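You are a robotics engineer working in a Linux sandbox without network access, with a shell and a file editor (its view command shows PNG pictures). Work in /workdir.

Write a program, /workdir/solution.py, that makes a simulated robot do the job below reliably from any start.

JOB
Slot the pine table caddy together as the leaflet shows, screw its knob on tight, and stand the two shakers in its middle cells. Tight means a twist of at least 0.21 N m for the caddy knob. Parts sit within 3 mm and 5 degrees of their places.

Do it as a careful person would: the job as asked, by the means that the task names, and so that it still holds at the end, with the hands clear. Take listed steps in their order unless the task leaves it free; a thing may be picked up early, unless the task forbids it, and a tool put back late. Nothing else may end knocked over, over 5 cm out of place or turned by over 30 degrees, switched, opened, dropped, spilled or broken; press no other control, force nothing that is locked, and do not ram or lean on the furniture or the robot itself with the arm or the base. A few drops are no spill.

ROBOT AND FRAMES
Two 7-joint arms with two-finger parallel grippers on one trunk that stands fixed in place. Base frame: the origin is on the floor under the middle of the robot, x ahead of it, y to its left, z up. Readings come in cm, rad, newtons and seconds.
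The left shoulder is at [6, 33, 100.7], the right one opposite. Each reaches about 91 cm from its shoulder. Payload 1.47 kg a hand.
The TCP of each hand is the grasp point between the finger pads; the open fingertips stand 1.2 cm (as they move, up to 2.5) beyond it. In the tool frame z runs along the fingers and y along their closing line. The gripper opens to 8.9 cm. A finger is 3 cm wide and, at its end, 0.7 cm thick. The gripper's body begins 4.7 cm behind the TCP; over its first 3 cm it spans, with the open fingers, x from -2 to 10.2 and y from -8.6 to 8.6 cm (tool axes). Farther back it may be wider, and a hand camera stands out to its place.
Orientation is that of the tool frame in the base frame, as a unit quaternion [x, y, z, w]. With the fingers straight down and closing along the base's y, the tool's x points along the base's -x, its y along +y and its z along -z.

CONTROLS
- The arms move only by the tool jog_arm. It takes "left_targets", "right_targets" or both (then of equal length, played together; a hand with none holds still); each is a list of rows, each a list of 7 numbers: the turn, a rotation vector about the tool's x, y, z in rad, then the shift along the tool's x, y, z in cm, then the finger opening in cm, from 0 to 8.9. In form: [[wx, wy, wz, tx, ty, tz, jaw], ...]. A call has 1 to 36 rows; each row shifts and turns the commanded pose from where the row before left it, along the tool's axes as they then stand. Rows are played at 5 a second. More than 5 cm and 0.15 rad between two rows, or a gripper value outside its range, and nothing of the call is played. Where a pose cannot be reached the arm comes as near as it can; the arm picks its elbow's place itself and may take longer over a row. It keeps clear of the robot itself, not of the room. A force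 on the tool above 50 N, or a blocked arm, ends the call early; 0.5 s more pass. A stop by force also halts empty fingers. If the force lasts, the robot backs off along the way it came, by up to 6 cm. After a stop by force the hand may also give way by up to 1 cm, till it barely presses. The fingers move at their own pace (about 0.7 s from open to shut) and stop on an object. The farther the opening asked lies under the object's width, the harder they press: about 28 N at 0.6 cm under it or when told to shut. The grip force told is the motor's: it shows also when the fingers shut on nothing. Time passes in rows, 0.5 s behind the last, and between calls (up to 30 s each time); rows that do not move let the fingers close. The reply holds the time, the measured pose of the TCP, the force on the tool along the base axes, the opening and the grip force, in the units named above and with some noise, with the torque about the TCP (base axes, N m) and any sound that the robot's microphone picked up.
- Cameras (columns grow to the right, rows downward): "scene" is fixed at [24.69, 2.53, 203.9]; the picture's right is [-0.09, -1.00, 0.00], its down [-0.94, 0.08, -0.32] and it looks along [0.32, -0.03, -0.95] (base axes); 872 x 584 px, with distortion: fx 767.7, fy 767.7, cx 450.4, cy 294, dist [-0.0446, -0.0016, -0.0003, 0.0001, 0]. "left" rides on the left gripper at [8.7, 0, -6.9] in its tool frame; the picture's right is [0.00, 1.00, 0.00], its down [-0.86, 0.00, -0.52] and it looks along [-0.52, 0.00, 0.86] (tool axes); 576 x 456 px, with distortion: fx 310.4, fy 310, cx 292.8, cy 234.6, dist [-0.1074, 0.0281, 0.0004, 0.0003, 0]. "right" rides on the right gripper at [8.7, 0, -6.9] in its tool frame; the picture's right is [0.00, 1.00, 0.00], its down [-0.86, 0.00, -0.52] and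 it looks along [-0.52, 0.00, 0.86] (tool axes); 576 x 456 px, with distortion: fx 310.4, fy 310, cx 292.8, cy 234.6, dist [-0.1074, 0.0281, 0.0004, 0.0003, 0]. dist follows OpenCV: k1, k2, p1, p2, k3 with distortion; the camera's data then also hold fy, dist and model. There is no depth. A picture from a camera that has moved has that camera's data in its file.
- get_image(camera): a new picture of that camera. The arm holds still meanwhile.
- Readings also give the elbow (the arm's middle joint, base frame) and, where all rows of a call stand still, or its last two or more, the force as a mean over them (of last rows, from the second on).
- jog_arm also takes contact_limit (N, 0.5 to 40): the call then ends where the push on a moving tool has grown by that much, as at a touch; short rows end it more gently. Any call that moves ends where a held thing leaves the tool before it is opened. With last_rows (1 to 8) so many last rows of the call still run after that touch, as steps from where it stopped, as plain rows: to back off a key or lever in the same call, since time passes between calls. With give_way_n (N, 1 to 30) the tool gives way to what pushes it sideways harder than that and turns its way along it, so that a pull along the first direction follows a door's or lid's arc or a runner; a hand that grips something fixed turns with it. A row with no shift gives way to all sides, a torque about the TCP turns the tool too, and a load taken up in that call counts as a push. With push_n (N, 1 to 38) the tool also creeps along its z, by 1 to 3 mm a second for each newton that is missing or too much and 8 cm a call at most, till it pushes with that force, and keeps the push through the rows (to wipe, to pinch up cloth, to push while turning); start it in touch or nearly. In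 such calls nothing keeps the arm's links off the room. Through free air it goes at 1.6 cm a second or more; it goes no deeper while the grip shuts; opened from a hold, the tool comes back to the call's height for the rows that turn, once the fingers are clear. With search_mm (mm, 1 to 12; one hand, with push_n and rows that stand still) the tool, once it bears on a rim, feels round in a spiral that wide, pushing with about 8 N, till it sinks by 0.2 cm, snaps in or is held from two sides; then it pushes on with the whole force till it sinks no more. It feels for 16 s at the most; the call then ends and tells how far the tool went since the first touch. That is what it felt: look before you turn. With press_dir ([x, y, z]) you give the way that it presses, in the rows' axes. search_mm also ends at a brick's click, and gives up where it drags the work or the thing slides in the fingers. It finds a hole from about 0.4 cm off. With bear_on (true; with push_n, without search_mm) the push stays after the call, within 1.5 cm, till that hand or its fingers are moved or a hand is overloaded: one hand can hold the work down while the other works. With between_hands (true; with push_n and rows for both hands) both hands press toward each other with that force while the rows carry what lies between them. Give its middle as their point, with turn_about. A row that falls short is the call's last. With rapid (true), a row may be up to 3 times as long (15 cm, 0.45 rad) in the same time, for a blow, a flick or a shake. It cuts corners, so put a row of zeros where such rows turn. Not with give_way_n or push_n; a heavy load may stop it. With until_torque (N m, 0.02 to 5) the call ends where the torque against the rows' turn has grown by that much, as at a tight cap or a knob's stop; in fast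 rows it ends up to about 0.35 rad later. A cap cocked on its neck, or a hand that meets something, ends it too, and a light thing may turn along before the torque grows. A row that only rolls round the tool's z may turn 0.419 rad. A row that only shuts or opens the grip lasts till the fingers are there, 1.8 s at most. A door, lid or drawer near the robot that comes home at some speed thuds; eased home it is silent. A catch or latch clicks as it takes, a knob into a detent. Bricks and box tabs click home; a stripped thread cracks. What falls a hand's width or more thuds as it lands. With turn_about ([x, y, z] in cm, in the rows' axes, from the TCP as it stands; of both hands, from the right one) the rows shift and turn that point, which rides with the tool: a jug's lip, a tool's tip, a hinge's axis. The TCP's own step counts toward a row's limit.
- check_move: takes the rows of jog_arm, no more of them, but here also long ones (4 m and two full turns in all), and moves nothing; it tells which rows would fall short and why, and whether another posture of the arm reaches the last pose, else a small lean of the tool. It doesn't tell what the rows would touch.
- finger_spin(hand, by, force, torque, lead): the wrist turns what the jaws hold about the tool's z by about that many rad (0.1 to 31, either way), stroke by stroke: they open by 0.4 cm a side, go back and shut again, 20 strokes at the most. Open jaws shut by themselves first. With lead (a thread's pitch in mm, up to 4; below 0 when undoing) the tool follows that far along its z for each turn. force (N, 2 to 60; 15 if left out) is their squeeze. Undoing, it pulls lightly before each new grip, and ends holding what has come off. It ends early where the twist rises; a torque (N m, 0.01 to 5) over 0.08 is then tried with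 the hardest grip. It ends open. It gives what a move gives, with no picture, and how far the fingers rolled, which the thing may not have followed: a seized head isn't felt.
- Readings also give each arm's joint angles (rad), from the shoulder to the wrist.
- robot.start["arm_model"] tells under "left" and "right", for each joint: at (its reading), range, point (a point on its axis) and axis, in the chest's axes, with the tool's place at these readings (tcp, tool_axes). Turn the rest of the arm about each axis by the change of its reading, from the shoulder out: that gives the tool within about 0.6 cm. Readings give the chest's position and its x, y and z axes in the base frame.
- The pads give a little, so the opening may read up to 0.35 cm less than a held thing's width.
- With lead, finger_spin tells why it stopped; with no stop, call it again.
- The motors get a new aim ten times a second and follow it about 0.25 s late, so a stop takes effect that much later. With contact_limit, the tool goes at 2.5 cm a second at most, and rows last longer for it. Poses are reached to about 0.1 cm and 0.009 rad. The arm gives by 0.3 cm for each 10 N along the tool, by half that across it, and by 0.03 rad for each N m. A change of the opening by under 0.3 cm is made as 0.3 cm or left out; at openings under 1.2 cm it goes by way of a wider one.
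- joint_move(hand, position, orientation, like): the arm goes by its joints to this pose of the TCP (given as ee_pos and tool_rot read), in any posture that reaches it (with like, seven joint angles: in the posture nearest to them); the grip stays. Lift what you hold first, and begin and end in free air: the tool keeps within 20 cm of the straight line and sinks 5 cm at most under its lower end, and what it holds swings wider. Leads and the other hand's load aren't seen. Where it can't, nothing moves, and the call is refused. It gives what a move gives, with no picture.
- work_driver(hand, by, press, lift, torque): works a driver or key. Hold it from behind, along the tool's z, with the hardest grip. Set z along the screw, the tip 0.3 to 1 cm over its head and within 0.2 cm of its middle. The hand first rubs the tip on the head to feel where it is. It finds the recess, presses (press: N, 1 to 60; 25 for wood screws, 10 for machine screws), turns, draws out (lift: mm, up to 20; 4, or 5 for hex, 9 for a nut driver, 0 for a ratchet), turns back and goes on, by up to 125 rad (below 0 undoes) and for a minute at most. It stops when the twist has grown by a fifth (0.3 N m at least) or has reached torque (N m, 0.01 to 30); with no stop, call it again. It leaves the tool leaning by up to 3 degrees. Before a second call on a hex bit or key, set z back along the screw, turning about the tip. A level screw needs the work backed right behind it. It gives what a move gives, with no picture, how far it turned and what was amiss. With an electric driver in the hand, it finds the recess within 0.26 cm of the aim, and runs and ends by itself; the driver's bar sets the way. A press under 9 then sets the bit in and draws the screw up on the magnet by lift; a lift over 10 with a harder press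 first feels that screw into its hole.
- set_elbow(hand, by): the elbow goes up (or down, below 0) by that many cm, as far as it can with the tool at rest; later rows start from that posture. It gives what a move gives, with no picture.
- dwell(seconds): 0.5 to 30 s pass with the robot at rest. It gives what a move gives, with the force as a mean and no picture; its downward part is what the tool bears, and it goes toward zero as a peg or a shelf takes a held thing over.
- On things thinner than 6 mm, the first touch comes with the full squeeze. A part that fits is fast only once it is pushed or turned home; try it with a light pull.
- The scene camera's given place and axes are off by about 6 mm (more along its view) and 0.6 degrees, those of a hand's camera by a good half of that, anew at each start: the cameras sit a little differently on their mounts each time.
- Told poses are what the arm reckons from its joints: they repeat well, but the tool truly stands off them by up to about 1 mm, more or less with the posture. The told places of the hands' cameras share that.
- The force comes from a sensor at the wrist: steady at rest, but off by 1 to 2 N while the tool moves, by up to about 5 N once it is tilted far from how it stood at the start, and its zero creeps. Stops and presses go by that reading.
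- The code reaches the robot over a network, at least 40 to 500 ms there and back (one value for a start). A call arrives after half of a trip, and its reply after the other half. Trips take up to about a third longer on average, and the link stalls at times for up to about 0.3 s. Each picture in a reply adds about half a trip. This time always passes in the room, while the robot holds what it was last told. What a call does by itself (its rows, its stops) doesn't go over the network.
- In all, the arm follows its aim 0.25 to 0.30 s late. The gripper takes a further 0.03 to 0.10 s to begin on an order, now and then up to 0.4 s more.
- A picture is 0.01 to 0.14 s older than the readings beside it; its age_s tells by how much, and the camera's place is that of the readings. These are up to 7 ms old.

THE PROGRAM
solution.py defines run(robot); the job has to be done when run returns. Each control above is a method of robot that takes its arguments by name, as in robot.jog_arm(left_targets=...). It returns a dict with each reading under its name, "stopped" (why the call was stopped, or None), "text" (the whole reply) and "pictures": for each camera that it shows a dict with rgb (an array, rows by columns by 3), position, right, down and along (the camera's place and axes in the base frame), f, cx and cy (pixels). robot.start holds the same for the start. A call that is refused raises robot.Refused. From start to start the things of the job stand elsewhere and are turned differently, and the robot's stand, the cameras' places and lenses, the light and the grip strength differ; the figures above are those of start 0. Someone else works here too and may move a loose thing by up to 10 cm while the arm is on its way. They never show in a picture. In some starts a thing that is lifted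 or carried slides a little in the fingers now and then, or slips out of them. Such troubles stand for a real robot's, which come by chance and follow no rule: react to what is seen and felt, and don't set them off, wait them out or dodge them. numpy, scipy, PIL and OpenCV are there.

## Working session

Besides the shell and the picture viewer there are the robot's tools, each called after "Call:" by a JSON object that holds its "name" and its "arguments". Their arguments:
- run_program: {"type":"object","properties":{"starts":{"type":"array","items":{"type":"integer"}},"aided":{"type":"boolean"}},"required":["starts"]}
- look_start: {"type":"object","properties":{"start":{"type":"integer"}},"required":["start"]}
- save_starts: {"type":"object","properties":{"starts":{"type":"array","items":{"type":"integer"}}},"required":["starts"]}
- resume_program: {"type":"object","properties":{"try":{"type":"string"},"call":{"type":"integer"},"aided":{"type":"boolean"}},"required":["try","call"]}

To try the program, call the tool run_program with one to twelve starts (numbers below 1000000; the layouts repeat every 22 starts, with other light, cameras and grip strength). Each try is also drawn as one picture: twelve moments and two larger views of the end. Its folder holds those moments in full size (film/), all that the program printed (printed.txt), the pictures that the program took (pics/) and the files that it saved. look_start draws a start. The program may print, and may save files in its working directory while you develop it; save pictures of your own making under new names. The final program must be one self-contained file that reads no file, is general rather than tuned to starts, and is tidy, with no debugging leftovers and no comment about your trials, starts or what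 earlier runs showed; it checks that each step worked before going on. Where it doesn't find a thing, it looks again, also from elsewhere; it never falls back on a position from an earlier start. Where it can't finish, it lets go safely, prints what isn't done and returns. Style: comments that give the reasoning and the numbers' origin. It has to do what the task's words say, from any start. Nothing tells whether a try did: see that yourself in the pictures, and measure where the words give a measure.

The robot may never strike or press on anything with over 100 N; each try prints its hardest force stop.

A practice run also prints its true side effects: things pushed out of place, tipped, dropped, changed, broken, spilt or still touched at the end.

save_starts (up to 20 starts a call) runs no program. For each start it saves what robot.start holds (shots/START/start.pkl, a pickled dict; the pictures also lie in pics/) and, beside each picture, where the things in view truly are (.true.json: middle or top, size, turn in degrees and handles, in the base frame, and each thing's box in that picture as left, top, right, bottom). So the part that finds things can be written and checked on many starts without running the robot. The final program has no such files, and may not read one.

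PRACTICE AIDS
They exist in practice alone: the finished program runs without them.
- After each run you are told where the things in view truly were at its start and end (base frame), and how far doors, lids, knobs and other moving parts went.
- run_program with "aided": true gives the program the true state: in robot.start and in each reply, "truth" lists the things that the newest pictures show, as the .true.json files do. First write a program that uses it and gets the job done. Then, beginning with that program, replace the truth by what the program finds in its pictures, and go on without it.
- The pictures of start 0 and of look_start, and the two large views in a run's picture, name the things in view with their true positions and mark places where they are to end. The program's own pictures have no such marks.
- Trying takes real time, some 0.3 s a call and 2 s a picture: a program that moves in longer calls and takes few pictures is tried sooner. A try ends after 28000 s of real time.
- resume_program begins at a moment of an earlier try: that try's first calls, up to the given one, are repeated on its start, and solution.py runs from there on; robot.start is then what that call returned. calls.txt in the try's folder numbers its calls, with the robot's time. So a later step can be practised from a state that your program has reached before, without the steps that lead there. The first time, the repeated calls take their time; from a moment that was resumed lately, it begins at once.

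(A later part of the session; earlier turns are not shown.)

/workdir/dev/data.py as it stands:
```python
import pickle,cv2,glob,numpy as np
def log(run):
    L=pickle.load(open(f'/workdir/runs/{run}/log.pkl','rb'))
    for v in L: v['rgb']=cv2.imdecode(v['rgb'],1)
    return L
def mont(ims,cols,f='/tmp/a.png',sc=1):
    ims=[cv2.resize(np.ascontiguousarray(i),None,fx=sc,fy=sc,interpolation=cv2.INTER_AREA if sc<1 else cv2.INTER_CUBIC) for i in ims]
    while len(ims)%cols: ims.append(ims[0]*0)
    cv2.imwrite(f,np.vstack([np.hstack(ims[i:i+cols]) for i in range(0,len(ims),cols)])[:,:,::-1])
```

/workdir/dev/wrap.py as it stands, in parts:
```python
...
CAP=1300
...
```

Call:
{"name": "run_program", "arguments": {"starts": [66,67,68,69,70,71,72,73,74,75,76,77], "aided": false}}

```text
start 66: the program ran to its end; ended at 707 s after 353 calls; force stops 0; side effects: none; picture: runs/019_start66/film.png
truly, at the start (base frame, cm): caddy floor middle [73.5, 6.7, 79.7], turned -21.0 degrees; side rail middle [70.1, 30.4, 78.0], turned -1.0 degrees; side rail middle [70.0, 24.4, 78.0], turned -1.0 degrees; cross board middle [75.0, -13.1, 78.2], turned -1.0 degrees; cross board middle [74.9, -18.3, 78.2], turned -1.0 degrees; cross board middle [74.8, -23.5, 78.2], turned -1.0 degrees; cross board middle [74.7, -28.7, 78.2], turned -1.0 degrees; middle rail middle [70.2, 36.4, 78.8], turned -1.0 degrees; salt shaker middle [58.6, -11.6, 79.5], turned 143.0 degrees; pepper shaker middle [70.2, -37.5, 78.3], turned 163.0 degrees; caddy knob middle [52.9, 15.2, 75.5], turned 176.0 degrees
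truly, at the end (base frame, cm): caddy floor middle [62.5, 8.7, 79.7], turned -90.0 degrees; side rail middle [55.7, 8.8, 77.9], turned -91.0 degrees; side rail middle [69.3, 8.7, 77.9], turned -91.0 degrees; cross board middle [62.6, 18.9, 79.1], turned 0.0 degrees; cross board middle [62.5, 12.1, 79.1], turned 0.0 degrees; cross board middle [62.5, 5.3, 79.1], turned 0.0 degrees; cross board middle [62.4, -1.4, 79.1], turned -1.0 degrees; middle rail middle [62.5, 8.7, 79.7], turned -90.0 degrees; salt shaker middle [66.1, 8.6, 80.9], turned -176.0 degrees; pepper shaker middle [59.0, 8.7, 80.9], turned 149.0 degrees; caddy knob middle [62.5, 8.7, 86.9], turned -106.0 degrees; long board rack middle [70.1, 30.3, 75.7], turned -91.0 degrees
353 The caddy is done.
time 707.3 calls 354

start 67: the program ran to its end; ended at 833 s after 378 calls; force stops 0; side effects: none; picture: runs/019_start67/film.png
truly, at the start (base frame, cm): caddy floor middle [71.9, 3.8, 79.7], turned 85.0 degrees; side rail middle [69.5, 27.6, 78.0], turned 0.0 degrees; side rail middle [69.6, 21.6, 78.0], turned 0.0 degrees; cross board middle [75.4, -15.7, 78.2], turned 0.0 degrees; cross board middle [75.4, -20.9, 78.2], turned 0.0 degrees; cross board middle [75.5, -26.1, 78.2], turned 0.0 degrees; cross board middle [75.5, -31.3, 78.2], turned 0.0 degrees; middle rail middle [69.5, 33.6, 78.8], turned 0.0 degrees; salt shaker middle [63.3, -14.8, 79.5], turned 9.0 degrees; pepper shaker middle [68.2, -43.0, 75.4], turned -152.0 degrees; caddy knob middle [50.6, -10.6, 74.9], turned -158.0 degrees
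truly, at the end (base frame, cm): caddy floor middle [63.6, 6.2, 79.7], turned 90.0 degrees; side rail middle [56.8, 6.2, 77.9], turned -90.0 degrees; side rail middle [70.4, 6.1, 77.9], turned -90.0 degrees; cross board middle [63.6, 16.4, 79.1], turned 0.0 degrees; cross board middle [63.6, 9.6, 79.1], turned 0.0 degrees; cross board middle [63.6, 2.8, 79.1], turned 0.0 degrees; cross board middle [63.6, -4.0, 79.1], turned 0.0 degrees; middle rail middle [63.6, 6.2, 79.7], turned -90.0 degrees; salt shaker middle [67.1, 6.2, 80.9], turned 58.0 degrees; pepper shaker middle [60.1, 6.2, 80.9], turned -86.0 degrees; caddy knob middle [63.6, 6.2, 86.9], turned -84.0 degrees; long board rack middle [69.5, 27.6, 75.7], turned -90.0 degrees; short board rack middle [75.5, -23.7, 75.7], turned -90.0 degrees
368 stand shaker 2 in its cell: the shaker doesn't sit in its place
378 The caddy is done.
time 832.9 calls 379

start 68: the program ran to its end; ended at 720 s after 380 calls; force stops 0; side effects: none; picture: runs/019_start68/film.png
truly, at the start (base frame, cm): caddy floor middle [64.4, 13.8, 79.7], turned 172.0 degrees; side rail middle [69.8, 33.7, 78.0], turned -1.0 degrees; side rail middle [69.7, 27.7, 78.0], turned -1.0 degrees; cross board middle [74.8, -9.8, 78.2], turned -1.0 degrees; cross board middle [74.8, -15.0, 78.2], turned -1.0 degrees; cross board middle [74.7, -20.2, 78.2], turned -1.0 degrees; cross board middle [74.6, -25.4, 78.2], turned -1.0 degrees; middle rail middle [69.9, 39.7, 78.8], turned -1.0 degrees; salt shaker middle [61.0, -0.8, 79.5], turned -84.0 degrees; pepper shaker middle [61.0, -14.0, 79.5], turned -178.0 degrees; caddy knob middle [52.6, -4.3, 75.5], turned 147.0 degrees
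truly, at the end (base frame, cm): caddy floor middle [62.4, 8.1, 79.7], turned 89.0 degrees; side rail middle [55.6, 8.2, 77.9], turned -91.0 degrees; side rail middle [69.2, 8.1, 77.9], turned -91.0 degrees; cross board middle [62.6, 18.3, 79.1], turned 0.0 degrees; cross board middle [62.5, 11.5, 79.1], turned 0.0 degrees; cross board middle [62.4, 4.7, 79.1], turned 0.0 degrees; cross board middle [62.3, -2.1, 79.1], turned 0.0 degrees; middle rail middle [62.5, 8.1, 79.7], turned -91.0 degrees; salt shaker middle [58.9, 8.2, 80.9], turned -46.0 degrees; pepper shaker middle [65.9, 8.2, 80.9], turned -121.0 degrees; caddy knob middle [62.4, 8.1, 86.9], turned -94.0 degrees; long board rack middle [69.8, 33.7, 75.7], turned -91.0 degrees
380 The caddy is done.
time 720.2 calls 381

start 69: the program ran to its end; ended at 764 s after 400 calls; force stops 0; side effects: none; picture: runs/019_start69/film.png
truly, at the start (base frame, cm): caddy floor middle [74.1, -0.4, 79.7], turned -90.0 degrees; side rail middle [69.1, 25.6, 78.0], turned 0.0 degrees; side rail middle [69.1, 19.6, 78.0], turned 0.0 degrees; cross board middle [74.6, -17.8, 78.2], turned 0.0 degrees; cross board middle [74.6, -23.0, 78.2], turned 0.0 degrees; cross board middle [74.6, -28.2, 78.2], turned 0.0 degrees; cross board middle [74.6, -33.4, 78.2], turned 0.0 degrees; middle rail middle [69.1, 31.6, 78.8], turned 0.0 degrees; salt shaker middle [60.1, -12.6, 79.5], turned 130.0 degrees; pepper shaker middle [56.0, -35.5, 79.5], turned 107.0 degrees; caddy knob middle [57.7, -27.0, 76.1], turned -4.0 degrees
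truly, at the end (base frame, cm): caddy floor middle [56.8, 16.3, 79.7], turned -77.0 degrees; side rail middle [50.2, 14.6, 77.9], turned -76.0 degrees; side rail middle [63.4, 17.9, 77.9], turned -76.0 degrees; cross board middle [54.5, 26.2, 79.1], turned 13.0 degrees; cross board middle [56.0, 19.6, 79.1], turned 13.0 degrees; cross board middle [57.6, 12.9, 79.1], turned 14.0 degrees; cross board middle [59.2, 6.3, 79.1], turned 14.0 degrees; middle rail middle [56.8, 16.2, 79.7], turned -76.0 degrees; salt shaker middle [53.4, 15.4, 80.9], turned -120.0 degrees; pepper shaker middle [60.1, 17.1, 80.9], turned -160.0 degrees; caddy knob middle [56.8, 16.3, 86.9], turned -107.0 degrees; long board rack middle [67.8, 36.2, 75.7], turned -117.0 degrees; short board rack middle [74.6, -25.6, 75.7], turned -90.0 degrees
132 slot in cross board 2: the caddy isn't where it was
400 The caddy is done.
time 763.7 calls 401

start 70: the program ran to its end; ended at 812 s after 406 calls; force stops 0; side effects: none; picture: runs/019_start70/film.png
truly, at the start (base frame, cm): caddy floor middle [72.8, 7.3, 79.7], turned -90.0 degrees; side rail middle [67.7, 33.2, 78.0], turned 0.0 degrees; side rail middle [67.7, 27.2, 78.0], turned 0.0 degrees; cross board middle [73.3, -10.1, 78.2], turned 0.0 degrees; cross board middle [73.3, -15.3, 78.2], turned 0.0 degrees; cross board middle [73.3, -20.5, 78.2], turned 0.0 degrees; cross board middle [73.3, -25.7, 78.2], turned 0.0 degrees; middle rail middle [67.7, 39.2, 78.8], turned 0.0 degrees; salt shaker middle [58.7, -3.4, 79.5], turned 159.0 degrees; pepper shaker middle [58.9, -26.8, 79.5], turned -164.0 degrees; caddy knob middle [55.9, 11.9, 76.1], turned 155.0 degrees
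truly, at the end (base frame, cm): caddy floor middle [60.4, 8.2, 79.7], turned -90.0 degrees; side rail middle [53.6, 8.2, 77.9], turned -90.0 degrees; side rail middle [67.2, 8.2, 77.9], turned -90.0 degrees; cross board middle [60.5, 18.4, 79.1], turned 0.0 degrees; cross board middle [60.5, 11.6, 79.1], turned 0.0 degrees; cross board middle [60.4, 4.8, 79.1], turned 0.0 degrees; cross board middle [60.3, -2.0, 79.1], turned 0.0 degrees; middle rail middle [60.4, 8.2, 79.7], turned -91.0 degrees; salt shaker middle [56.8, 8.3, 80.9], turned 88.0 degrees; pepper shaker middle [63.9, 8.2, 80.9], turned 168.0 degrees; caddy knob middle [60.4, 8.2, 86.9], turned 31.0 degrees; long board rack middle [67.7, 33.3, 75.7], turned -90.0 degrees
320 stand shaker 1 in its cell: the shaker slipped out of the fingers
406 The caddy is done.
time 812.4 calls 407

start 71: the program ran to its end; ended at 1302 s after 796 calls; force stops 0; side effects: none; picture: runs/019_start71/film.png
truly, at the start (base frame, cm): caddy floor middle [75.2, 17.7, 79.7], turned -8.0 degrees; side rail middle [68.9, 38.8, 78.0], turned -1.0 degrees; side rail middle [68.8, 32.8, 78.0], turned -1.0 degrees; cross board middle [73.5, -4.7, 78.2], turned -1.0 degrees; cross board middle [73.4, -9.9, 78.2], turned -1.0 degrees; cross board middle [73.3, -15.1, 78.2], turned -1.0 degrees; cross board middle [73.2, -20.3, 78.2], turned -1.0 degrees; middle rail middle [69.0, 44.8, 78.8], turned -1.0 degrees; salt shaker middle [70.4, 3.3, 79.5], turned -150.0 degrees; pepper shaker middle [55.1, -0.9, 79.5], turned 167.0 degrees; caddy knob middle [51.9, -30.1, 74.9], turned -42.0 degrees
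truly, at the end (base frame, cm): caddy floor middle [61.1, 10.8, 79.7], turned -91.0 degrees; side rail middle [54.3, 11.1, 77.9], turned -91.0 degrees; side rail middle [67.8, 10.7, 77.9], turned -91.0 degrees; cross board middle [73.5, -4.7, 78.2], turned -1.0 degrees; cross board middle [61.0, 7.5, 79.1], turned -1.0 degrees; cross board middle [61.1, 14.3, 79.1], turned -2.0 degrees; cross board middle [61.3, 21.1, 79.1], turned -1.0 degrees; middle rail middle [69.0, 44.8, 78.8], turned -1.0 degrees; salt shaker middle [70.7, 53.5, 78.3], turned -131.0 degrees; pepper shaker middle [57.5, -12.4, 79.5], turned 167.0 degrees; caddy knob middle [51.9, -30.1, 74.9], turned -42.0 degrees; long board rack middle [68.9, 38.8, 75.7], turned -91.0 degrees; short board rack middle [73.4, -12.5, 75.7], turned -91.0 degrees; green cutting board middle [68.4, 12.8, 74.1], turned -91.0 degrees
63 lay the caddy floor ready: the caddy floor met something above the table
172 slot in cross board 1: the cross board couldn't be taken
232 slot in cross board 1: the cross board couldn't be taken
344 slot in cross board 2: the cross board couldn't be taken
412 slot in cross board 2: the cross board couldn't be taken
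541 slot in cross board 3: the cross board couldn't be taken
605 slot in cross board 3: the cross board couldn't be taken
665 slot in cross board 3: the cross board couldn't be taken
738 slot in cross board 4: the cross board couldn't be taken
794 slot in cross board 4: the cross board couldn't be taken
Traceback (most recent call last):
  File "solution.py", line 2827, in run
    try: _run(R)
         ~~~~^^^
  File "solution.py", line 2789, in run
    while steps and job.attempt(*steps[0]):
                    ~~~~~~~~~~~^^^^^^^^^^^
  File "solution.py", line 2825, in attempt
    ok=att(self,name,step); R.note('==',name,ok); return ok
  File "solution.py", line 2761, in attempt
    self.take_stock()
    ~~~~~~~~~~~~~~~^^
  File "solution.py", line 1797, in take_stock
    views = self.overview([(-9, 19, 43), (-9, -22, 43)])
  File "solution.py", line 1765, in overview
    views.append(arm.look())
                 ~~~~~~~~^^
  File "solution.py", line 1509, in look
    picture = self.robot.get_image(camera=self.side)["pictures"][self.side]
              ~~~~~~~~~~~~~~~~~~~~^^^^^^^^^^^^^^^^^^
  File "solution.py", line 2806, in call
    if s.t>CAP: raise SystemError('CAP')
                ^^^^^^^^^^^^^^^^^^^^^^^^
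SystemError: CAP

time 1302.3 calls 797

start 72: the program ran to its end; ended at 654 s after 350 calls; force stops 0; side effects: none; picture: runs/019_start72/film.png
truly, at the start (base frame, cm): caddy floor middle [70.5, 6.8, 79.7], turned -9.0 degrees; side rail middle [69.0, 35.0, 78.0], turned 0.0 degrees; side rail middle [69.0, 29.0, 78.0], turned 0.0 degrees; cross board middle [74.5, -8.4, 78.2], turned 0.0 degrees; cross board middle [74.5, -13.6, 78.2], turned 0.0 degrees; cross board middle [74.5, -18.8, 78.2], turned 0.0 degrees; cross board middle [74.5, -24.0, 78.2], turned 0.0 degrees; middle rail middle [69.0, 41.0, 78.8], turned 0.0 degrees; salt shaker middle [59.0, -11.0, 79.5], turned -90.0 degrees; pepper shaker middle [66.4, -30.2, 78.3], turned 167.0 degrees; caddy knob middle [52.3, 1.9, 75.5], turned -178.0 degrees
truly, at the end (base frame, cm): caddy floor middle [61.9, 8.6, 79.7], turned -91.0 degrees; side rail middle [55.1, 8.7, 77.9], turned -91.0 degrees; side rail middle [68.7, 8.6, 77.9], turned -91.0 degrees; cross board middle [62.1, 18.8, 79.1], turned -1.0 degrees; cross board middle [62.0, 12.0, 79.1], turned -1.0 degrees; cross board middle [61.9, 5.2, 79.1], turned -1.0 degrees; cross board middle [61.8, -1.6, 79.1], turned 0.0 degrees; middle rail middle [61.9, 8.6, 79.7], turned -91.0 degrees; salt shaker middle [65.3, 8.7, 80.9], turned -42.0 degrees; pepper shaker middle [58.4, 8.6, 80.9], turned 132.0 degrees; caddy knob middle [61.9, 8.6, 86.9], turned -99.0 degrees; long board rack middle [69.0, 35.0, 75.7], turned -90.0 degrees
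350 The caddy is done.
time 654.1 calls 351

start 73: the program ran to its end; ended at 741 s after 388 calls; force stops 0; side effects: none; picture: runs/019_start73/film.png
truly, at the start (base frame, cm): caddy floor middle [71.7, 13.5, 79.7], turned -2.0 degrees; side rail middle [69.8, 35.3, 78.0], turned 0.0 degrees; side rail middle [69.8, 29.3, 78.0], turned 0.0 degrees; cross board middle [75.5, -8.0, 78.2], turned 0.0 degrees; cross board middle [75.6, -13.2, 78.2], turned 0.0 degrees; cross board middle [75.6, -18.4, 78.2], turned 0.0 degrees; cross board middle [75.6, -23.6, 78.2], turned 0.0 degrees; middle rail middle [69.8, 41.3, 78.8], turned 0.0 degrees; salt shaker middle [59.2, -5.8, 79.5], turned -11.0 degrees; pepper shaker middle [62.4, -18.9, 79.5], turned 83.0 degrees; caddy knob middle [62.3, -24.9, 76.1], turned -60.0 degrees
truly, at the end (base frame, cm): caddy floor middle [62.7, 11.5, 79.7], turned -89.0 degrees; side rail middle [55.9, 11.4, 77.9], turned -89.0 degrees; side rail middle [69.5, 11.6, 77.9], turned -89.0 degrees; cross board middle [62.6, 21.7, 79.1], turned 1.0 degrees; cross board middle [62.7, 14.9, 79.1], turned 1.0 degrees; cross board middle [62.8, 8.1, 79.1], turned 1.0 degrees; cross board middle [62.9, 1.3, 79.1], turned 1.0 degrees; middle rail middle [62.8, 11.5, 79.7], turned -89.0 degrees; salt shaker middle [59.2, 11.4, 80.9], turned 47.0 degrees; pepper shaker middle [66.3, 11.6, 80.9], turned 155.0 degrees; caddy knob middle [62.7, 11.5, 86.9], turned -89.0 degrees; long board rack middle [69.8, 35.3, 75.7], turned -90.0 degrees
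38 slot in side rail 1: the caddy floor has been moved
388 The caddy is done.
time 740.5 calls 389

start 74: the program ran to its end; ended at 783 s after 341 calls; force stops 0; side effects: none; picture: runs/019_start74/film.png
truly, at the start (base frame, cm): caddy floor middle [74.2, -0.1, 79.7], turned -91.0 degrees; side rail middle [69.7, 26.0, 78.0], turned -1.0 degrees; side rail middle [69.6, 20.0, 78.0], turned -1.0 degrees; cross board middle [74.4, -17.5, 78.2], turned -1.0 degrees; cross board middle [74.3, -22.7, 78.2], turned -1.0 degrees; cross board middle [74.2, -27.9, 78.2], turned -1.0 degrees; cross board middle [74.1, -33.1, 78.2], turned -1.0 degrees; middle rail middle [69.8, 32.0, 78.8], turned -1.0 degrees; salt shaker middle [58.8, -19.8, 79.5], turned -91.0 degrees; pepper shaker middle [61.7, -40.7, 78.3], turned -105.0 degrees; caddy knob middle [54.0, -6.5, 76.1], turned 84.0 degrees; long board rack middle [69.7, 26.0, 75.7], turned -91.0 degrees; green cutting board middle [69.2, 0.0, 74.1], turned -91.0 degrees
truly, at the end (base frame, cm): caddy floor middle [61.9, 4.6, 79.7], turned -91.0 degrees; side rail middle [55.1, 4.6, 77.9], turned -91.0 degrees; side rail middle [68.7, 4.4, 77.9], turned -91.0 degrees; cross board middle [62.1, 14.7, 79.1], turned -1.0 degrees; cross board middle [62.0, 7.9, 79.1], turned -1.0 degrees; cross board middle [61.9, 1.1, 79.1], turned -1.0 degrees; cross board middle [61.7, -5.7, 79.1], turned -1.0 degrees; middle rail middle [61.9, 4.5, 79.7], turned -91.0 degrees; salt shaker middle [65.5, 4.4, 80.9], turned -68.0 degrees; pepper shaker middle [58.4, 4.6, 80.9], turned -114.0 degrees; caddy knob middle [61.9, 4.6, 86.9], turned -98.0 degrees; long board rack middle [69.7, 26.0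, 75.7], turned -91.0 degrees; short board rack middle [74.2, -25.3, 75.7], turned -91.0 degrees
341 The caddy is done.
time 782.4 calls 342

start 75: the program ran to its end; ended at 852 s after 393 calls; force stops 0; side effects: none; picture: runs/019_start75/film.png
truly, at the start (base frame, cm): caddy floor middle [74.2, 12.8, 79.7], turned -90.0 degrees; side rail middle [69.3, 38.8, 78.0], turned 0.0 degrees; side rail middle [69.3, 32.8, 78.0], turned 0.0 degrees; cross board middle [74.6, -4.7, 78.2], turned 0.0 degrees; cross board middle [74.6, -9.9, 78.2], turned 0.0 degrees; cross board middle [74.5, -15.1, 78.2], turned 0.0 degrees; cross board middle [74.5, -20.3, 78.2], turned 0.0 degrees; middle rail middle [69.3, 44.8, 78.8], turned 0.0 degrees; salt shaker middle [59.2, 10.2, 79.5], turned 98.0 degrees; pepper shaker middle [53.6, -6.4, 79.5], turned 98.0 degrees; caddy knob middle [58.2, 26.0, 76.1], turned 17.0 degrees
truly, at the end (base frame, cm): caddy floor middle [61.8, 11.0, 79.7], turned -90.0 degrees; side rail middle [55.0, 11.0, 77.9], turned -90.0 degrees; side rail middle [68.6, 10.9, 77.9], turned -90.0 degrees; cross board middle [61.8, 21.2, 79.1], turned 0.0 degrees; cross board middle [61.8, 14.4, 79.1], turned 0.0 degrees; cross board middle [61.8, 7.6, 79.1], turned 0.0 degrees; cross board middle [61.7, 0.8, 79.1], turned 0.0 degrees; middle rail middle [61.7, 11.0, 79.7], turned -90.0 degrees; salt shaker middle [58.2, 11.1, 80.9], turned 132.0 degrees; pepper shaker middle [65.3, 11.0, 80.9], turned 149.0 degrees; caddy knob middle [61.8, 11.0, 86.9], turned -79.0 degrees; long board rack middle [69.3, 38.7, 75.7], turned -90.0 degrees
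77 slot in side rail 1: the caddy floor has been moved
393 The caddy is done.
time 852.0 calls 394

start 76: the program ran to its end; ended at 750 s after 389 calls; force stops 0; side effects: none; picture: runs/019_start76/film.png
truly, at the start (base frame, cm): caddy floor middle [74.1, 14.4, 79.7], turned -92.0 degrees; side rail middle [69.8, 40.5, 78.0], turned -2.0 degrees; side rail middle [69.7, 34.5, 78.0], turned -2.0 degrees; cross board middle [74.1, -3.0, 78.2], turned -2.0 degrees; cross board middle [74.0, -8.2, 78.2], turned -2.0 degrees; cross board middle [73.9, -13.4, 78.2], turned -2.0 degrees; cross board middle [73.7, -18.6, 78.2], turned -2.0 degrees; middle rail middle [70.0, 46.5, 78.8], turned -2.0 degrees; salt shaker middle [60.7, -1.7, 79.5], turned 11.0 degrees; pepper shaker middle [57.9, -10.2, 79.5], turned 121.0 degrees; caddy knob middle [55.6, 17.7, 76.1], turned 120.0 degrees; green cutting board middle [69.1, 14.5, 74.1], turned -92.0 degrees; long board rack middle [69.8, 40.5, 75.7], turned -92.0 degrees
truly, at the end (base frame, cm): caddy floor middle [61.8, 12.7, 79.7], turned -92.0 degrees; side rail middle [55.0, 12.9, 77.9], turned -92.0 degrees; side rail middle [68.6, 12.5, 77.9], turned -92.0 degrees; cross board middle [62.1, 22.9, 79.1], turned -2.0 degrees; cross board middle [61.9, 16.1, 79.1], turned -2.0 degrees; cross board middle [61.7, 9.3, 79.1], turned -2.0 degrees; cross board middle [61.6, 2.5, 79.1], turned -2.0 degrees; middle rail middle [61.8, 12.7, 79.7], turned -92.0 degrees; salt shaker middle [58.1, 12.8, 80.9], turned 89.0 degrees; pepper shaker middle [65.1, 12.5, 80.9], turned -173.0 degrees; caddy knob middle [61.8, 12.7, 86.9], turned -107.0 degrees; long board rack middle [69.8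, 40.5, 75.7], turned -92.0 degrees
39 lay the caddy floor ready: the caddy floor has been moved
47 lay the caddy floor ready: the caddy floor has been moved
54 lay the caddy floor ready: the caddy floor has been moved
389 The caddy is done.
time 750.0 calls 390

start 77: the program ran to its end; ended at 806 s after 362 calls; force stops 0; side effects: none; picture: runs/019_start77/film.png
truly, at the start (base frame, cm): caddy floor middle [68.3, 11.6, 79.7], turned 177.0 degrees; side rail middle [69.2, 32.4, 78.0], turned 0.0 degrees; side rail middle [69.2, 26.4, 78.0], turned 0.0 degrees; cross board middle [74.9, -11.0, 78.2], turned 0.0 degrees; cross board middle [75.0, -16.2, 78.2], turned 0.0 degrees; cross board middle [75.0, -21.4, 78.2], turned 0.0 degrees; cross board middle [75.0, -26.6, 78.2], turned 0.0 degrees; middle rail middle [69.2, 38.4, 78.8], turned 0.0 degrees; salt shaker middle [62.2, -7.5, 79.5], turned -170.0 degrees; pepper shaker middle [63.9, -32.4, 78.3], turned 50.0 degrees; caddy knob middle [56.6, -29.9, 75.5], turned -119.0 degrees; green cutting board middle [69.4, 6.4, 74.1], turned -90.0 degrees; long board rack middle [69.2, 32.4, 75.7], turned -90.0 degrees
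truly, at the end (base frame, cm): caddy floor middle [62.0, 9.2, 79.7], turned 90.0 degrees; side rail middle [55.2, 9.2, 77.9], turned -90.0 degrees; side rail middle [68.8, 9.2, 77.9], turned -90.0 degrees; cross board middle [62.1, 19.4, 79.1], turned 0.0 degrees; cross board middle [62.0, 12.6, 79.1], turned 0.0 degrees; cross board middle [62.0, 5.8, 79.1], turned 0.0 degrees; cross board middle [62.0, -1.0, 79.1], turned 0.0 degrees; middle rail middle [62.0, 9.2, 79.7], turned -90.0 degrees; salt shaker middle [65.5, 9.2, 80.9], turned -106.0 degrees; pepper shaker middle [58.5, 9.2, 80.9], turned 36.0 degrees; caddy knob middle [62.0, 9.2, 86.9], turned -95.0 degrees; long board rack middle [69.2, 32.4, 75.7], turned -90.0 degrees
305 stand shaker 1 in its cell: the shaker slipped out of the fingers
362 The caddy is done.
time 805.7 calls 363
```

```bash
cd /workdir
for f in /tmp/b_clean.txt /tmp/b_mf.txt /tmp/b_mk.txt /tmp/b_ms.txt; do echo == $f; cut -c1-170 $f; done; cat dev/tr.sh dev/show.py
```

```text
== /tmp/b_clean.txt
0 END torque 0.31 t 614 jm 13 in caddy 10 [array([0.01, 3.56, 1.4 ]), array([-0.01, -3.55,  1.4 ])]
2 END torque 0.31 t 624 jm 9 in caddy 10 [array([0.01, 3.57, 1.4 ]), array([ 0.01, -3.58,  1.4 ])]
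3 END torque 0.32 t 594 jm 10 in caddy 10 [array([-0.01, -3.55,  1.4 ]), array([-0.  ,  3.56,  1.4 ])]
4 END torque 0.31 t 611 jm 7 in caddy 10 [array([ 0.01, -3.56,  1.4 ]), array([0.  , 3.56, 1.4 ])]
5 END torque 0.31 t 629 jm 12 in caddy 10 [array([ 0.03, -3.57,  1.4 ]), array([-0.01,  3.55,  1.4 ])]
6 END torque 0.31 t 602 jm 7 in caddy 10 [array([-0.01,  3.57,  1.4 ]), array([-0.01, -3.56,  1.4 ])]
8 END torque 0.32 t 576 jm 7 in caddy 10 [array([-0.01,  3.57,  1.4 ]), array([ 0.  , -3.56,  1.4 ])]
9 END torque 0.31 t 642 jm 12 in caddy 10 [array([-0.01, -3.58,  1.4 ]), array([-0.03,  3.54,  1.4 ])]
10 END torque 0.32 t 644 jm 14 in caddy 10 [array([-0.02, -3.57,  1.4 ]), array([-0.02,  3.56,  1.4 ])]
11 END torque 0.31 t 593 jm 9 in caddy 10 [array([0.01, 3.54, 1.4 ]), array([ 0.02, -3.56,  1.4 ])]
13 END torque 0.31 t 613 jm 8 in caddy 10 [array([ 0.01, -3.56,  1.4 ]), array([-0.  ,  3.56,  1.4 ])]
14 END torque 0.31 t 569 jm 11 in caddy 10 [array([ 0.  , -3.57,  1.4 ]), array([-0.  ,  3.55,  1.4 ])]
15 END torque 0.31 t 603 jm 6 in caddy 10 [array([-0.  ,  3.55,  1.4 ]), array([ 0.  , -3.54,  1.4 ])]
stand shaker 1 in its cell: the shaker is out of reach
stand shaker 1 in its cell: the shaker is out of reach
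stand shaker 1 in its cell: the shaker is out of reach
stand shaker 1 in its cell: the shaker is out of reach
stand shaker 1 in its cell: the shaker is out of reach
stand shaker 1 in its cell: the shaker is out of reach
stand shaker 1 in its cell: the shaker is out of reach
16 stand shaker 1 in its cell FAILED t 1003 calls 597 pics 151 cpu 802 
16 END torque 0.31 t 1006 jm 6 in caddy 8 [array([-19.78,   0.81,  -0.  ]), array([-28.48,   1.59,  -0.  ])]
17 END torque 0.31 t 641 jm 7 in caddy 10 [array([ 0.  , -3.56,  1.4 ]), array([-0.01,  3.54,  1.4 ])]
lay the caddy floor ready: the caddy floor has been moved
19 END torque 0.31 t 600 jm 9 in caddy 10 [array([ 0.01, -3.57,  1.4 ]), array([-0.  ,  3.55,  1.4 ])]
20 END torque 0.31 t 570 jm 10 in caddy 10 [array([ 0.01, -3.57,  1.4 ]), array([0.01, 3.56, 1.4 ])]
21 END torque 0.31 t 593 jm 11 in caddy 10 [array([-0.01,  3.55,  1.4 ]), array([-0.01, -3.57,  1.4 ])]
== /tmp/b_mf.txt
   MOVED caddy floor [3.97 2.51 0.  ]
lay the caddy floor ready: the caddy floor has been moved
1 END torque 0.00 t 191 jm 6 in caddy 2 [array([-20.92,  -1.19,  -0.  ]), array([-51.38,  -1.84,   0.89])]
   MOVED caddy floor [-7.26  1.64  0.  ]
lay the caddy floor ready: the caddy floor has been moved
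4 END torque 0.00 t 219 jm 6 in caddy 2 [array([20.51, -3.14,  0.  ]), array([35.03, -1.42,  0.  ])]
   MOVED caddy floor [-6.76  1.5   0.  ]
lay the caddy floor ready: the caddy floor has been moved
8 END torque 0.00 t 180 jm 2 in caddy 2 [array([24.49, -2.71, -0.  ]), array([45.34,  0.56, -1.2 ])]
   MOVED caddy floor [-4.33  3.29  0.  ]
lay the caddy floor ready: the caddy floor has been moved
13 END torque 0.00 t 220 jm 5 in caddy 2 [array([-41.94,   2.9 ,  -1.2 ]), array([32.91, -2.83,  0.  ])]
== /tmp/b_mk.txt
   MOVED knob [-1.88  4.    0.  ]
2 END torque 0.31 t 642 jm 9 in caddy 10 [array([0.01, 3.57, 1.4 ]), array([ 0.01, -3.57,  1.4 ])]
   MOVED knob [3.86 6.05 0.  ]
put the knob on the post: the knob couldn't be taken
5 END torque 0.31 t 736 jm 13 in caddy 10 [array([-0.  , -3.56,  1.4 ]), array([-0.02,  3.56,  1.4 ])]
== /tmp/b_ms.txt
   MOVED salt shaker [-4.96 -1.06  0.  ]
3 END torque 0.32 t 607 jm 10 in caddy 10 [array([-0.01, -3.54,  1.4 ]), array([-0.  ,  3.55,  1.4 ])]
   MOVED salt shaker [-4.18  5.32  0.  ]
9 END torque 0.31 t 653 jm 12 in caddy 10 [array([-0.01, -3.58,  1.4 ]), array([-0.02,  3.53,  1.4 ])]
#!/bin/bash
# dev/tr.sh RUN from to [q]
awk -v a=$2 -v b=$3 '$1>=a && $1<=b' /workdir/runs/$1*/trace.txt | sed -E 's/>_play2//; s/>go>move//; s/>move / /; s/ [a-z_>]*>([a-z_]+>[a-z_]+>[a-z_]+)( |$)/ \1 /; s/ jog//; s/STOP stopped in row [0-9]+ \([a-z ]+\): the f.*/STOPF/; s/\{.contact_limit.: ([0-9]+)\}/c\1/; s/ Tz [-0-9.]+//; s/([0-9]\.[0-9])[0-9]/\1/g; s/ F [-0-9. ]+ q/ q/' | { [ -n "$4" ] && cat || sed -E 's/ q [-0-9. ]+/ /'; } | cut -c1-150
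"""python dev/show.py RUN n n n ... [sc=..] -> /tmp/a.png (next picture at or after each call)"""
exec(open('/workdir/dev/replay.py').read())
import cv2, numpy as np
ims=[]; sc=1
for a in sys.argv[1:]:
    if a.startswith('sc='): sc=float(a[3:]); continue
    if '_' in a: R=Rep(a,9999); continue
    n=int(a)
    while R.L[n][0]!='get_image': n+=1
    c=R.L[n][1]['camera']; im=R.un(R.L[n][2])['pictures'][c]['rgb'].copy(); cv2.putText(im,f'{n}{c[0]}',(5,25),0,1,(255,0,0),2); ims.append(im)
mont(ims,min(3,len(ims)),sc=sc)
```

```bash
cd /workdir && cat dev/replay.py | cut -c1-240; dev/tr.sh 019_start71 125 175 q | cut -c1-190
```

```text
"""exec this; job,R=replay('016_start0',upto) runs the *current or logged* program on logged replies till call `upto` is asked for"""
import sys,glob,pickle,os,time
os.environ['OMP_NUM_THREADS']=os.environ['OPENBLAS_NUM_THREADS']='1'
sys.path.insert(0,'/workdir/dev')
from data import mont
class Stop(BaseException): pass
class Rep:
    class Refused(Exception): pass
    def __init__(s,run,upto):
        s.L=pickle.load(open(glob.glob(f'/workdir/runs/{run}/log.pkl')[0],'rb')); s.n=0; s.upto=upto; s.start=s.un(s.L[0][2]); s.truth={}; s.dumps={}
    def un(s,d):
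        import cv2
        d=dict(d); d['pictures']={k:dict(p,rgb=cv2.imdecode(p['rgb'],1)) for k,p in d['pictures'].items()}; return d
    def __getattr__(s,name):
        def call(**k):
            if s.n+1>=min(s.upto,len(s.L)) or s.L[s.n+1][0]!=name:
                f=sys._getframe(); s.stack={}
                while f: s.stack.setdefault(f.f_code.co_name,dict(f.f_locals)); f=f.f_back
                print('stop at',s.n+1,name); raise Stop
            if s.n+1 in s.dumps: s.dumps[s.n+1]()
            s.n+=1; r=s.L[s.n][2]
            if isinstance(r,str): raise s.Refused(r)
            if name=='get_image': s.seen=r.get('truth')
            return s.un(r)
        return call
def load(run=None):
    if run: exec(compile(open(f'/workdir/runs/{run}/solution.py').read().replace('# ---- DEV LOGGING','_=r"""').replace("_bi.print('time',R.t,'calls',len(R.L))",'"""'),'sol','exec'),globals())
    else:
        for f in sorted(glob.glob('/workdir/src/[1-9]*.py')): exec(compile(open(f).read(),f,'exec'),globals())
    np.set_printoptions(precision=2,suppress=True,linewidth=170); cv2.setNumThreads(1)
def replay(run,upto,hook=None):
    R=Rep(run,upto); job=Job(R)
    if hook: hook(job,R)
    try:
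        for st in job.steps():
            if not job.attempt(*st): break
    except Stop: pass
    return job,R
def overlay(V,bodies,others=(),sc=1.5):
    im=cv2.resize(V.rgb.astype('u1'),None,fx=sc,fy=sc,interpolation=cv2.INTER_CUBIC)
    e=Edges(V,bodies,others,4); a=e.agreement()
    for (u,v),x in zip(e.uv,a): cv2.circle(im,(int(((u+.5)*sc-.5)*16),int(((v+.5)*sc-.5)*16)),14,(0,0,255) if x>.4 else (255,0,255),-1,cv2.LINE_AA,4)
    return im
def true(R,name,near=None,n=None):
    n=n or R.n
    while n>0:
        r=R.L[n][2]
        if R.L[n][0]=='get_image':
            ts=r.get('truth') or []; ts=ts if isinstance(ts,list) else sum([v if isinstance(v,list) else v.get('things',[]) for v in ts.values()],[])
            ts=[t for t in ts if name in t['name']]
            if ts: return min(ts,key=lambda t:0 if near is None else norm(np.array(t['centre'])-near))
        n-=1
def bodies_of(s): return [s.mat,s.floor,s.long_rack,s.short_rack,*s.boards,s.knob,*s.shakers]
def state(RUN,upto):
    """job (current src code) in the state the logged program had when it asked for call `upto`; cached"""
    f=f'/tmp/st_{RUN}_{upto}.pkl'
    if not os.path.exists(f):
        load(RUN); job,R=replay(RUN,upto); dump(job,f)
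    return restore(RUN,upto,f)
def dump(job,f):
        B=bodies_of(job.scene); par=B+[a.pinch for a in job.arms]
        pickle.dump(([(b.world().t,b.world().R,par.index(b.parent) if b.parent else None,b.home and (b.home.t,b.home.R),b.play,b.tipped,b in job.scene.known) for b in B],[(a.mount.t,a.mount.R,a.pinch.t,a.pinch.R,a.held and B.index(a.held),a
def restore(RUN,upto,f):
    load(); R=Rep(RUN,99999); job=Job(R); R.n=upto-1; B=bodies_of(job.scene); par=B+[a.pinch for a in job.arms]; bs,arms,site=pickle.load(open(f,'rb')); sync(job,R,upto-1)
    for a,(t,Rm,pt,pR,h,jaw) in zip(job.arms,arms): a.mount.put(Frame(t,Rm)); a.pinch.t,a.pinch.R=pt,pR; a.held=h and B[h]; a.jaw=a.jaw_sent=jaw; a.taken_at=a.tool.world()
    for b,(t,Rm,p,home,play,tip,kn) in zip(B,bs): b.put(Frame(t,Rm),None if p is None else par[p]); b.home=home and Frame(*home); b.play=play; b.tipped=tip
    job.scene.known=[b for b,x in zip(B,bs) if x[-1]]
    if site: job.site=Body('site',CADDY,*site)
    return job,R
def sync(job,R,n):
    while R.L[n][0]=='get_image' or isinstance(R.L[n][2],str): n-=1
    for a in job.arms: a.read(R.L[n][2])
def view_at(job,R,n):
    sync(job,R,n); R.n=n-1; return job.arms[R.L[n][1]['camera']=='right'].look()
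def pics(R,a,b): return [(n,R.L[n][1]['camera'][0]) for n in range(a,min(b,len(R.L))) if R.L[n][0]=='get_image']
125 t261 r fit_in>take>travel  p 70.6 -25.4 85.6 g 8.8 q 0.2 0.5 -0.0 1.7 -0.0 0.4 0.1 
126 t261 pic r take>look>look 
127 t264 l take_stock>overview>travel  p 56.1 32.0 107.5 g 8.8 q -0.6 -0.3 0.5 2.2 0.3 0.6 -0.2 
128 t264 pic l take_stock>overview>look 
129 t266 r take_stock>overview>travel  p 55.2 -8.8 107.6 g 8.8 q 0.5 -0.1 -0.0 2.0 -0.3 0.7 0.7 
130 t266 pic r take_stock>overview>look 
131 t270 l take>withdraw>travel  p 49.9 49.0 100.7 g 8.8 q -0.8 -0.2 0.4 2.2 0.1 0.8 -0.1 
132 t272 r fit_in>take>travel  p 70.5 -25.3 85.6 g 8.8 q 0.2 0.5 -0.0 1.7 -0.0 0.4 0.1 
133 t272 pic r take>look>look 
134 t275 l take_stock>overview>travel  p 56.1 32.0 107.6 g 8.8 q -0.6 -0.3 0.6 2.2 0.3 0.7 -0.2 
135 t275 pic l take_stock>overview>look 
136 t278 r take_stock>overview>travel  p 55.2 -8.8 107.7 g 8.8 q 0.5 -0.1 -0.0 2.0 -0.3 0.7 0.7 
137 t278 pic r take_stock>overview>look 
138 t281 l take>withdraw>travel  p 50.0 49.0 100.6 g 8.8 q -0.8 -0.2 0.4 2.2 0.1 0.8 -0.1 
139 t284 r fit_in>take>travel  p 70.7 -25.4 85.7 g 8.8 q 0.2 0.5 -0.1 1.7 0.0 0.4 0.1 
140 t284 pic r take>look>look 
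141 t286 l take_stock>overview>travel  p 56.2 32.1 107.6 g 8.8 q -0.6 -0.3 0.5 2.2 0.3 0.6 -0.2 
142 t286 pic l take_stock>overview>look 
143 t289 r take_stock>overview>travel  p 55.2 -8.8 107.6 g 8.8 q 0.6 -0.1 -0.0 2.0 -0.3 0.7 0.7 
144 t289 pic r take_stock>overview>look 
145 t296 l take>withdraw>travel  p 49.9 49.0 100.6 g 8.8 q -0.8 -0.2 0.4 2.2 0.1 0.8 -0.1 
146 t299 r fit_in>take>travel  p 70.5 -25.3 85.6 g 8.8 q 0.2 0.5 -0.1 1.8 0.0 0.4 0.1 
147 t299 pic r take>look>look 
148 t301 l take_stock>overview>travel  p 56.1 32.0 107.5 g 8.8 q -0.6 -0.3 0.6 2.2 0.3 0.6 -0.2 
149 t301 pic l take_stock>overview>look 
150 t304 r take_stock>overview>travel  p 55.2 -8.8 107.5 g 8.8 q 0.6 -0.1 -0.0 2.0 -0.4 0.7 0.7 
151 t304 pic r take_stock>overview>look 
152 t308 l take>withdraw>travel  p 50.0 49.0 100.7 g 8.8 q -0.8 -0.2 0.4 2.2 0.1 0.8 -0.1 
153 t310 r fit_in>take>travel  p 73.0 -25.3 85.6 g 8.8 q 0.2 0.5 -0.0 1.8 -0.1 0.2 0.2 
154 t310 pic r take>look>look 
155 t313 l take_stock>overview>travel  p 56.0 32.1 107.6 g 8.8 q -0.6 -0.3 0.6 2.2 0.3 0.6 -0.2 
156 t313 pic l take_stock>overview>look 
157 t316 r take_stock>overview>travel  p 55.2 -8.8 107.6 g 8.8 q 0.6 -0.1 -0.0 2.0 -0.3 0.7 0.7 
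158 t316 pic r take_stock>overview>look 
159 t319 l take>withdraw>travel  p 50.0 49.0 100.6 g 8.8 q -0.8 -0.2 0.4 2.2 0.1 0.8 -0.1 
160 t322 r fit_in>take>travel  p 73.2 -25.3 85.6 g 8.8 q 0.2 0.5 -0.1 1.7 -0.0 0.3 0.1 
161 t322 pic r take>look>look 
162 t324 l take_stock>overview>travel  p 56.1 32.0 107.7 g 8.8 q -0.6 -0.3 0.5 2.2 0.3 0.6 -0.2 
163 t324 pic l take_stock>overview>look 
164 t328 r take_stock>overview>travel  p 55.1 -8.8 107.6 g 8.8 q 0.6 -0.1 -0.1 2.0 -0.3 0.7 0.7 
165 t328 pic r take_stock>overview>look 
166 t331 l take>withdraw>travel  p 49.9 49.0 100.6 g 8.8 q -0.8 -0.2 0.4 2.2 0.1 0.8 -0.1 
167 t334 r fit_in>take>travel  p 73.2 -25.5 85.8 g 8.8 q 0.2 0.5 -0.1 1.7 -0.0 0.3 0.1 
168 t334 pic r take>look>look 
169 t336 l take_stock>overview>travel  p 56.0 32.0 107.5 g 8.8 q -0.6 -0.3 0.5 2.2 0.3 0.7 -0.2 
170 t336 pic l take_stock>overview>look 
171 t339 r take_stock>overview>travel  p 55.2 -8.7 107.6 g 8.8 q 0.6 -0.1 -0.1 2.0 -0.4 0.7 0.7 
172 t339 pic r take_stock>overview>look 
172 t339 PRINT slot in cross board 1: the cross board couldn't be taken
173 t339 pic l take_stock>overview>look
174 t342 r take_stock>overview>travel  p 55.2 -8.9 107.6 g 8.8 q 0.6 -0.1 -0.1 2.0 -0.4 0.7 0.7 
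175 t342 pic r take_stock>overview>look
```

```bash
cd /workdir && python3 dev/show.py 019_start71 126 154 63 sc=1 && cp /tmp/a.png /tmp/a71.png; dev/tr.sh 019_start71 52 70 | cut -c1-170; echo; dev/tr.sh 019_start69 112 150 | cut -c1-150
```

```text
52 t117 pic l set_down>look>look 
53 t121 l set_down>take>travel  p 75.0 17.4 89.6 g 8.8 
54 t121 pic l take>look>look 
55 t123 l set_down>take>close_on  p 75.1 17.6 89.7 g 2.8 
56 t127 l set_down>take>close_on c6 p 75.2 17.6 82.2 g 2.8 
57 t128 l take>close_on>set_jaw  p 75.2 17.6 82.2 g 0.5 
58 t130 l place_floor>set_down>take  p 75.2 17.6 84.7 g 0.5 
59 t135 l place_floor>set_down>travel  p 61.0 8.3 84.3 g 0.5 
60 t135 pic l set_down>look>look 
61 t136 l place_floor>set_down  p 61.0 8.1 84.1 g 0.5 
62 t138 l place_floor>set_down>feel c4 p 61.1 8.0 83.3 g 0.5 STOPF
63 t139 l place_floor>set_down>feel c4 p 61.0 8.0 83.3 g 0.5 STOPF
63 t139 PRINT lay the caddy floor ready: the caddy floor met something above the table
64 t144 l overview>withdraw>travel  p 75.2 17.6 94.4 g 0.5 
65 t157 r take_stock>overview>travel  p 55.1 -8.8 107.6 g 8.8 
66 t157 pic r take_stock>overview>look
67 t162 r locate>look_at>travel  p 69.1 -11.5 88.1 g 8.8 
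68 t162 pic r take_stock>locate>look
69 t167 l place_floor>set_down>travel  p 61.1 10.5 84.3 g 0.5 
70 t167 pic l set_down>look>look 

112 t226 r place_board>fit_in>line_up  p 61.8 14.3 86.7 g 0.7 
113 t226 pic r sight_caddy>look>look 
114 t226 pic l sight_caddy>look>look 
115 t230 r fit_in>lower>feel c5 p 61.9 14.4 81.6 g 0.7 STOPF
116 t233 r place_board>fit_in>release  p 61.8 14.4 86.8 g 3.2 
117 t234 r fit_in>release>set_jaw  p 61.8 14.4 86.8 g 8.8 
118 t234 pic r sight_caddy>look>look 
119 t234 pic l sight_caddy>look>look 
119 t234 == slot in cross board 1 True
120 t238 r fit_in>take>travel  p 72.1 -23.1 88.3 g 8.8 
121 t239 r fit_in>take>travel  p 72.1 -23.0 85.8 g 8.8 
122 t239 pic r take>look>look 
123 t241 r fit_in>take>close_on  p 72.3 -23.0 85.8 g 3.1 
124 t245 r fit_in>take>close_on c6 p 72.1 -23.0 80.7 g 3.1 
125 t246 r take>close_on>set_jaw  p 72.1 -23.0 80.8 g 0.7 
126 t248 r place_board>fit_in>take  p 72.2 -23.0 83.2 g 0.7 
127 t252 r place_board>fit_in>travel  p 59.0 7.5 91.1 g 0.7 
128 t253 r place_board>fit_in>travel  p 59.3 7.6 89.0 g 0.7 
129 t254 r place_board>fit_in>travel  p 59.2 7.6 88.3 g 0.7 
130 t256 l fit_in>post_watcher>travel  p 64.3 22.3 91.1 g 8.8 
131 t256 pic r sight_caddy>look>look 
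132 t256 pic l sight_caddy>look>look 
132 t256 PRINT slot in cross board 2: the caddy isn't where it was
133 t261 r overview>withdraw>travel  p 72.2 -23.1 91.7 g 0.7 
134 t262 r overview>withdraw>travel  p 72.1 -23.0 92.2 g 0.7 
135 t266 l take_stock>overview>travel  p 56.2 18.6 107.4 g 8.8 
136 t266 pic l take_stock>overview>look
137 t272 joi l travel>swing_over>swing_to  p 52.3 -6.1 107.3 g 8.8 
138 t273 l take_stock>overview>travel  p 56.3 -9.3 107.3 g 8.8 
139 t273 pic l take_stock>overview>look
140 t285 l make_way>withdraw>travel  p 49.9 49.0 100.9 g 8.8 
141 t290 r place_board>fit_in>travel  p 53.5 18.8 91.4 g 0.7 
142 t291 r place_board>fit_in>travel  p 53.6 18.7 88.3 g 0.7 
143 t294 joi l travel>swing_over>swing_to  p 52.2 33.9 97.9 g 8.8 
144 t296 l fit_in>post_watcher>travel  p 52.2 33.8 91.0 g 8.8 
145 t296 pic r sight_caddy>look>look 
146 t296 pic l sight_caddy>look>look 
147 t298 r place_board>fit_in>line_up  p 53.0 18.7 87.9 g 0.7 
148 t298 pic r sight_caddy>look>look 
149 t298 pic l sight_caddy>look>look 
150 t303 r fit_in>lower>feel c5 p 53.0 18.7 82.8 g 0.7 
```

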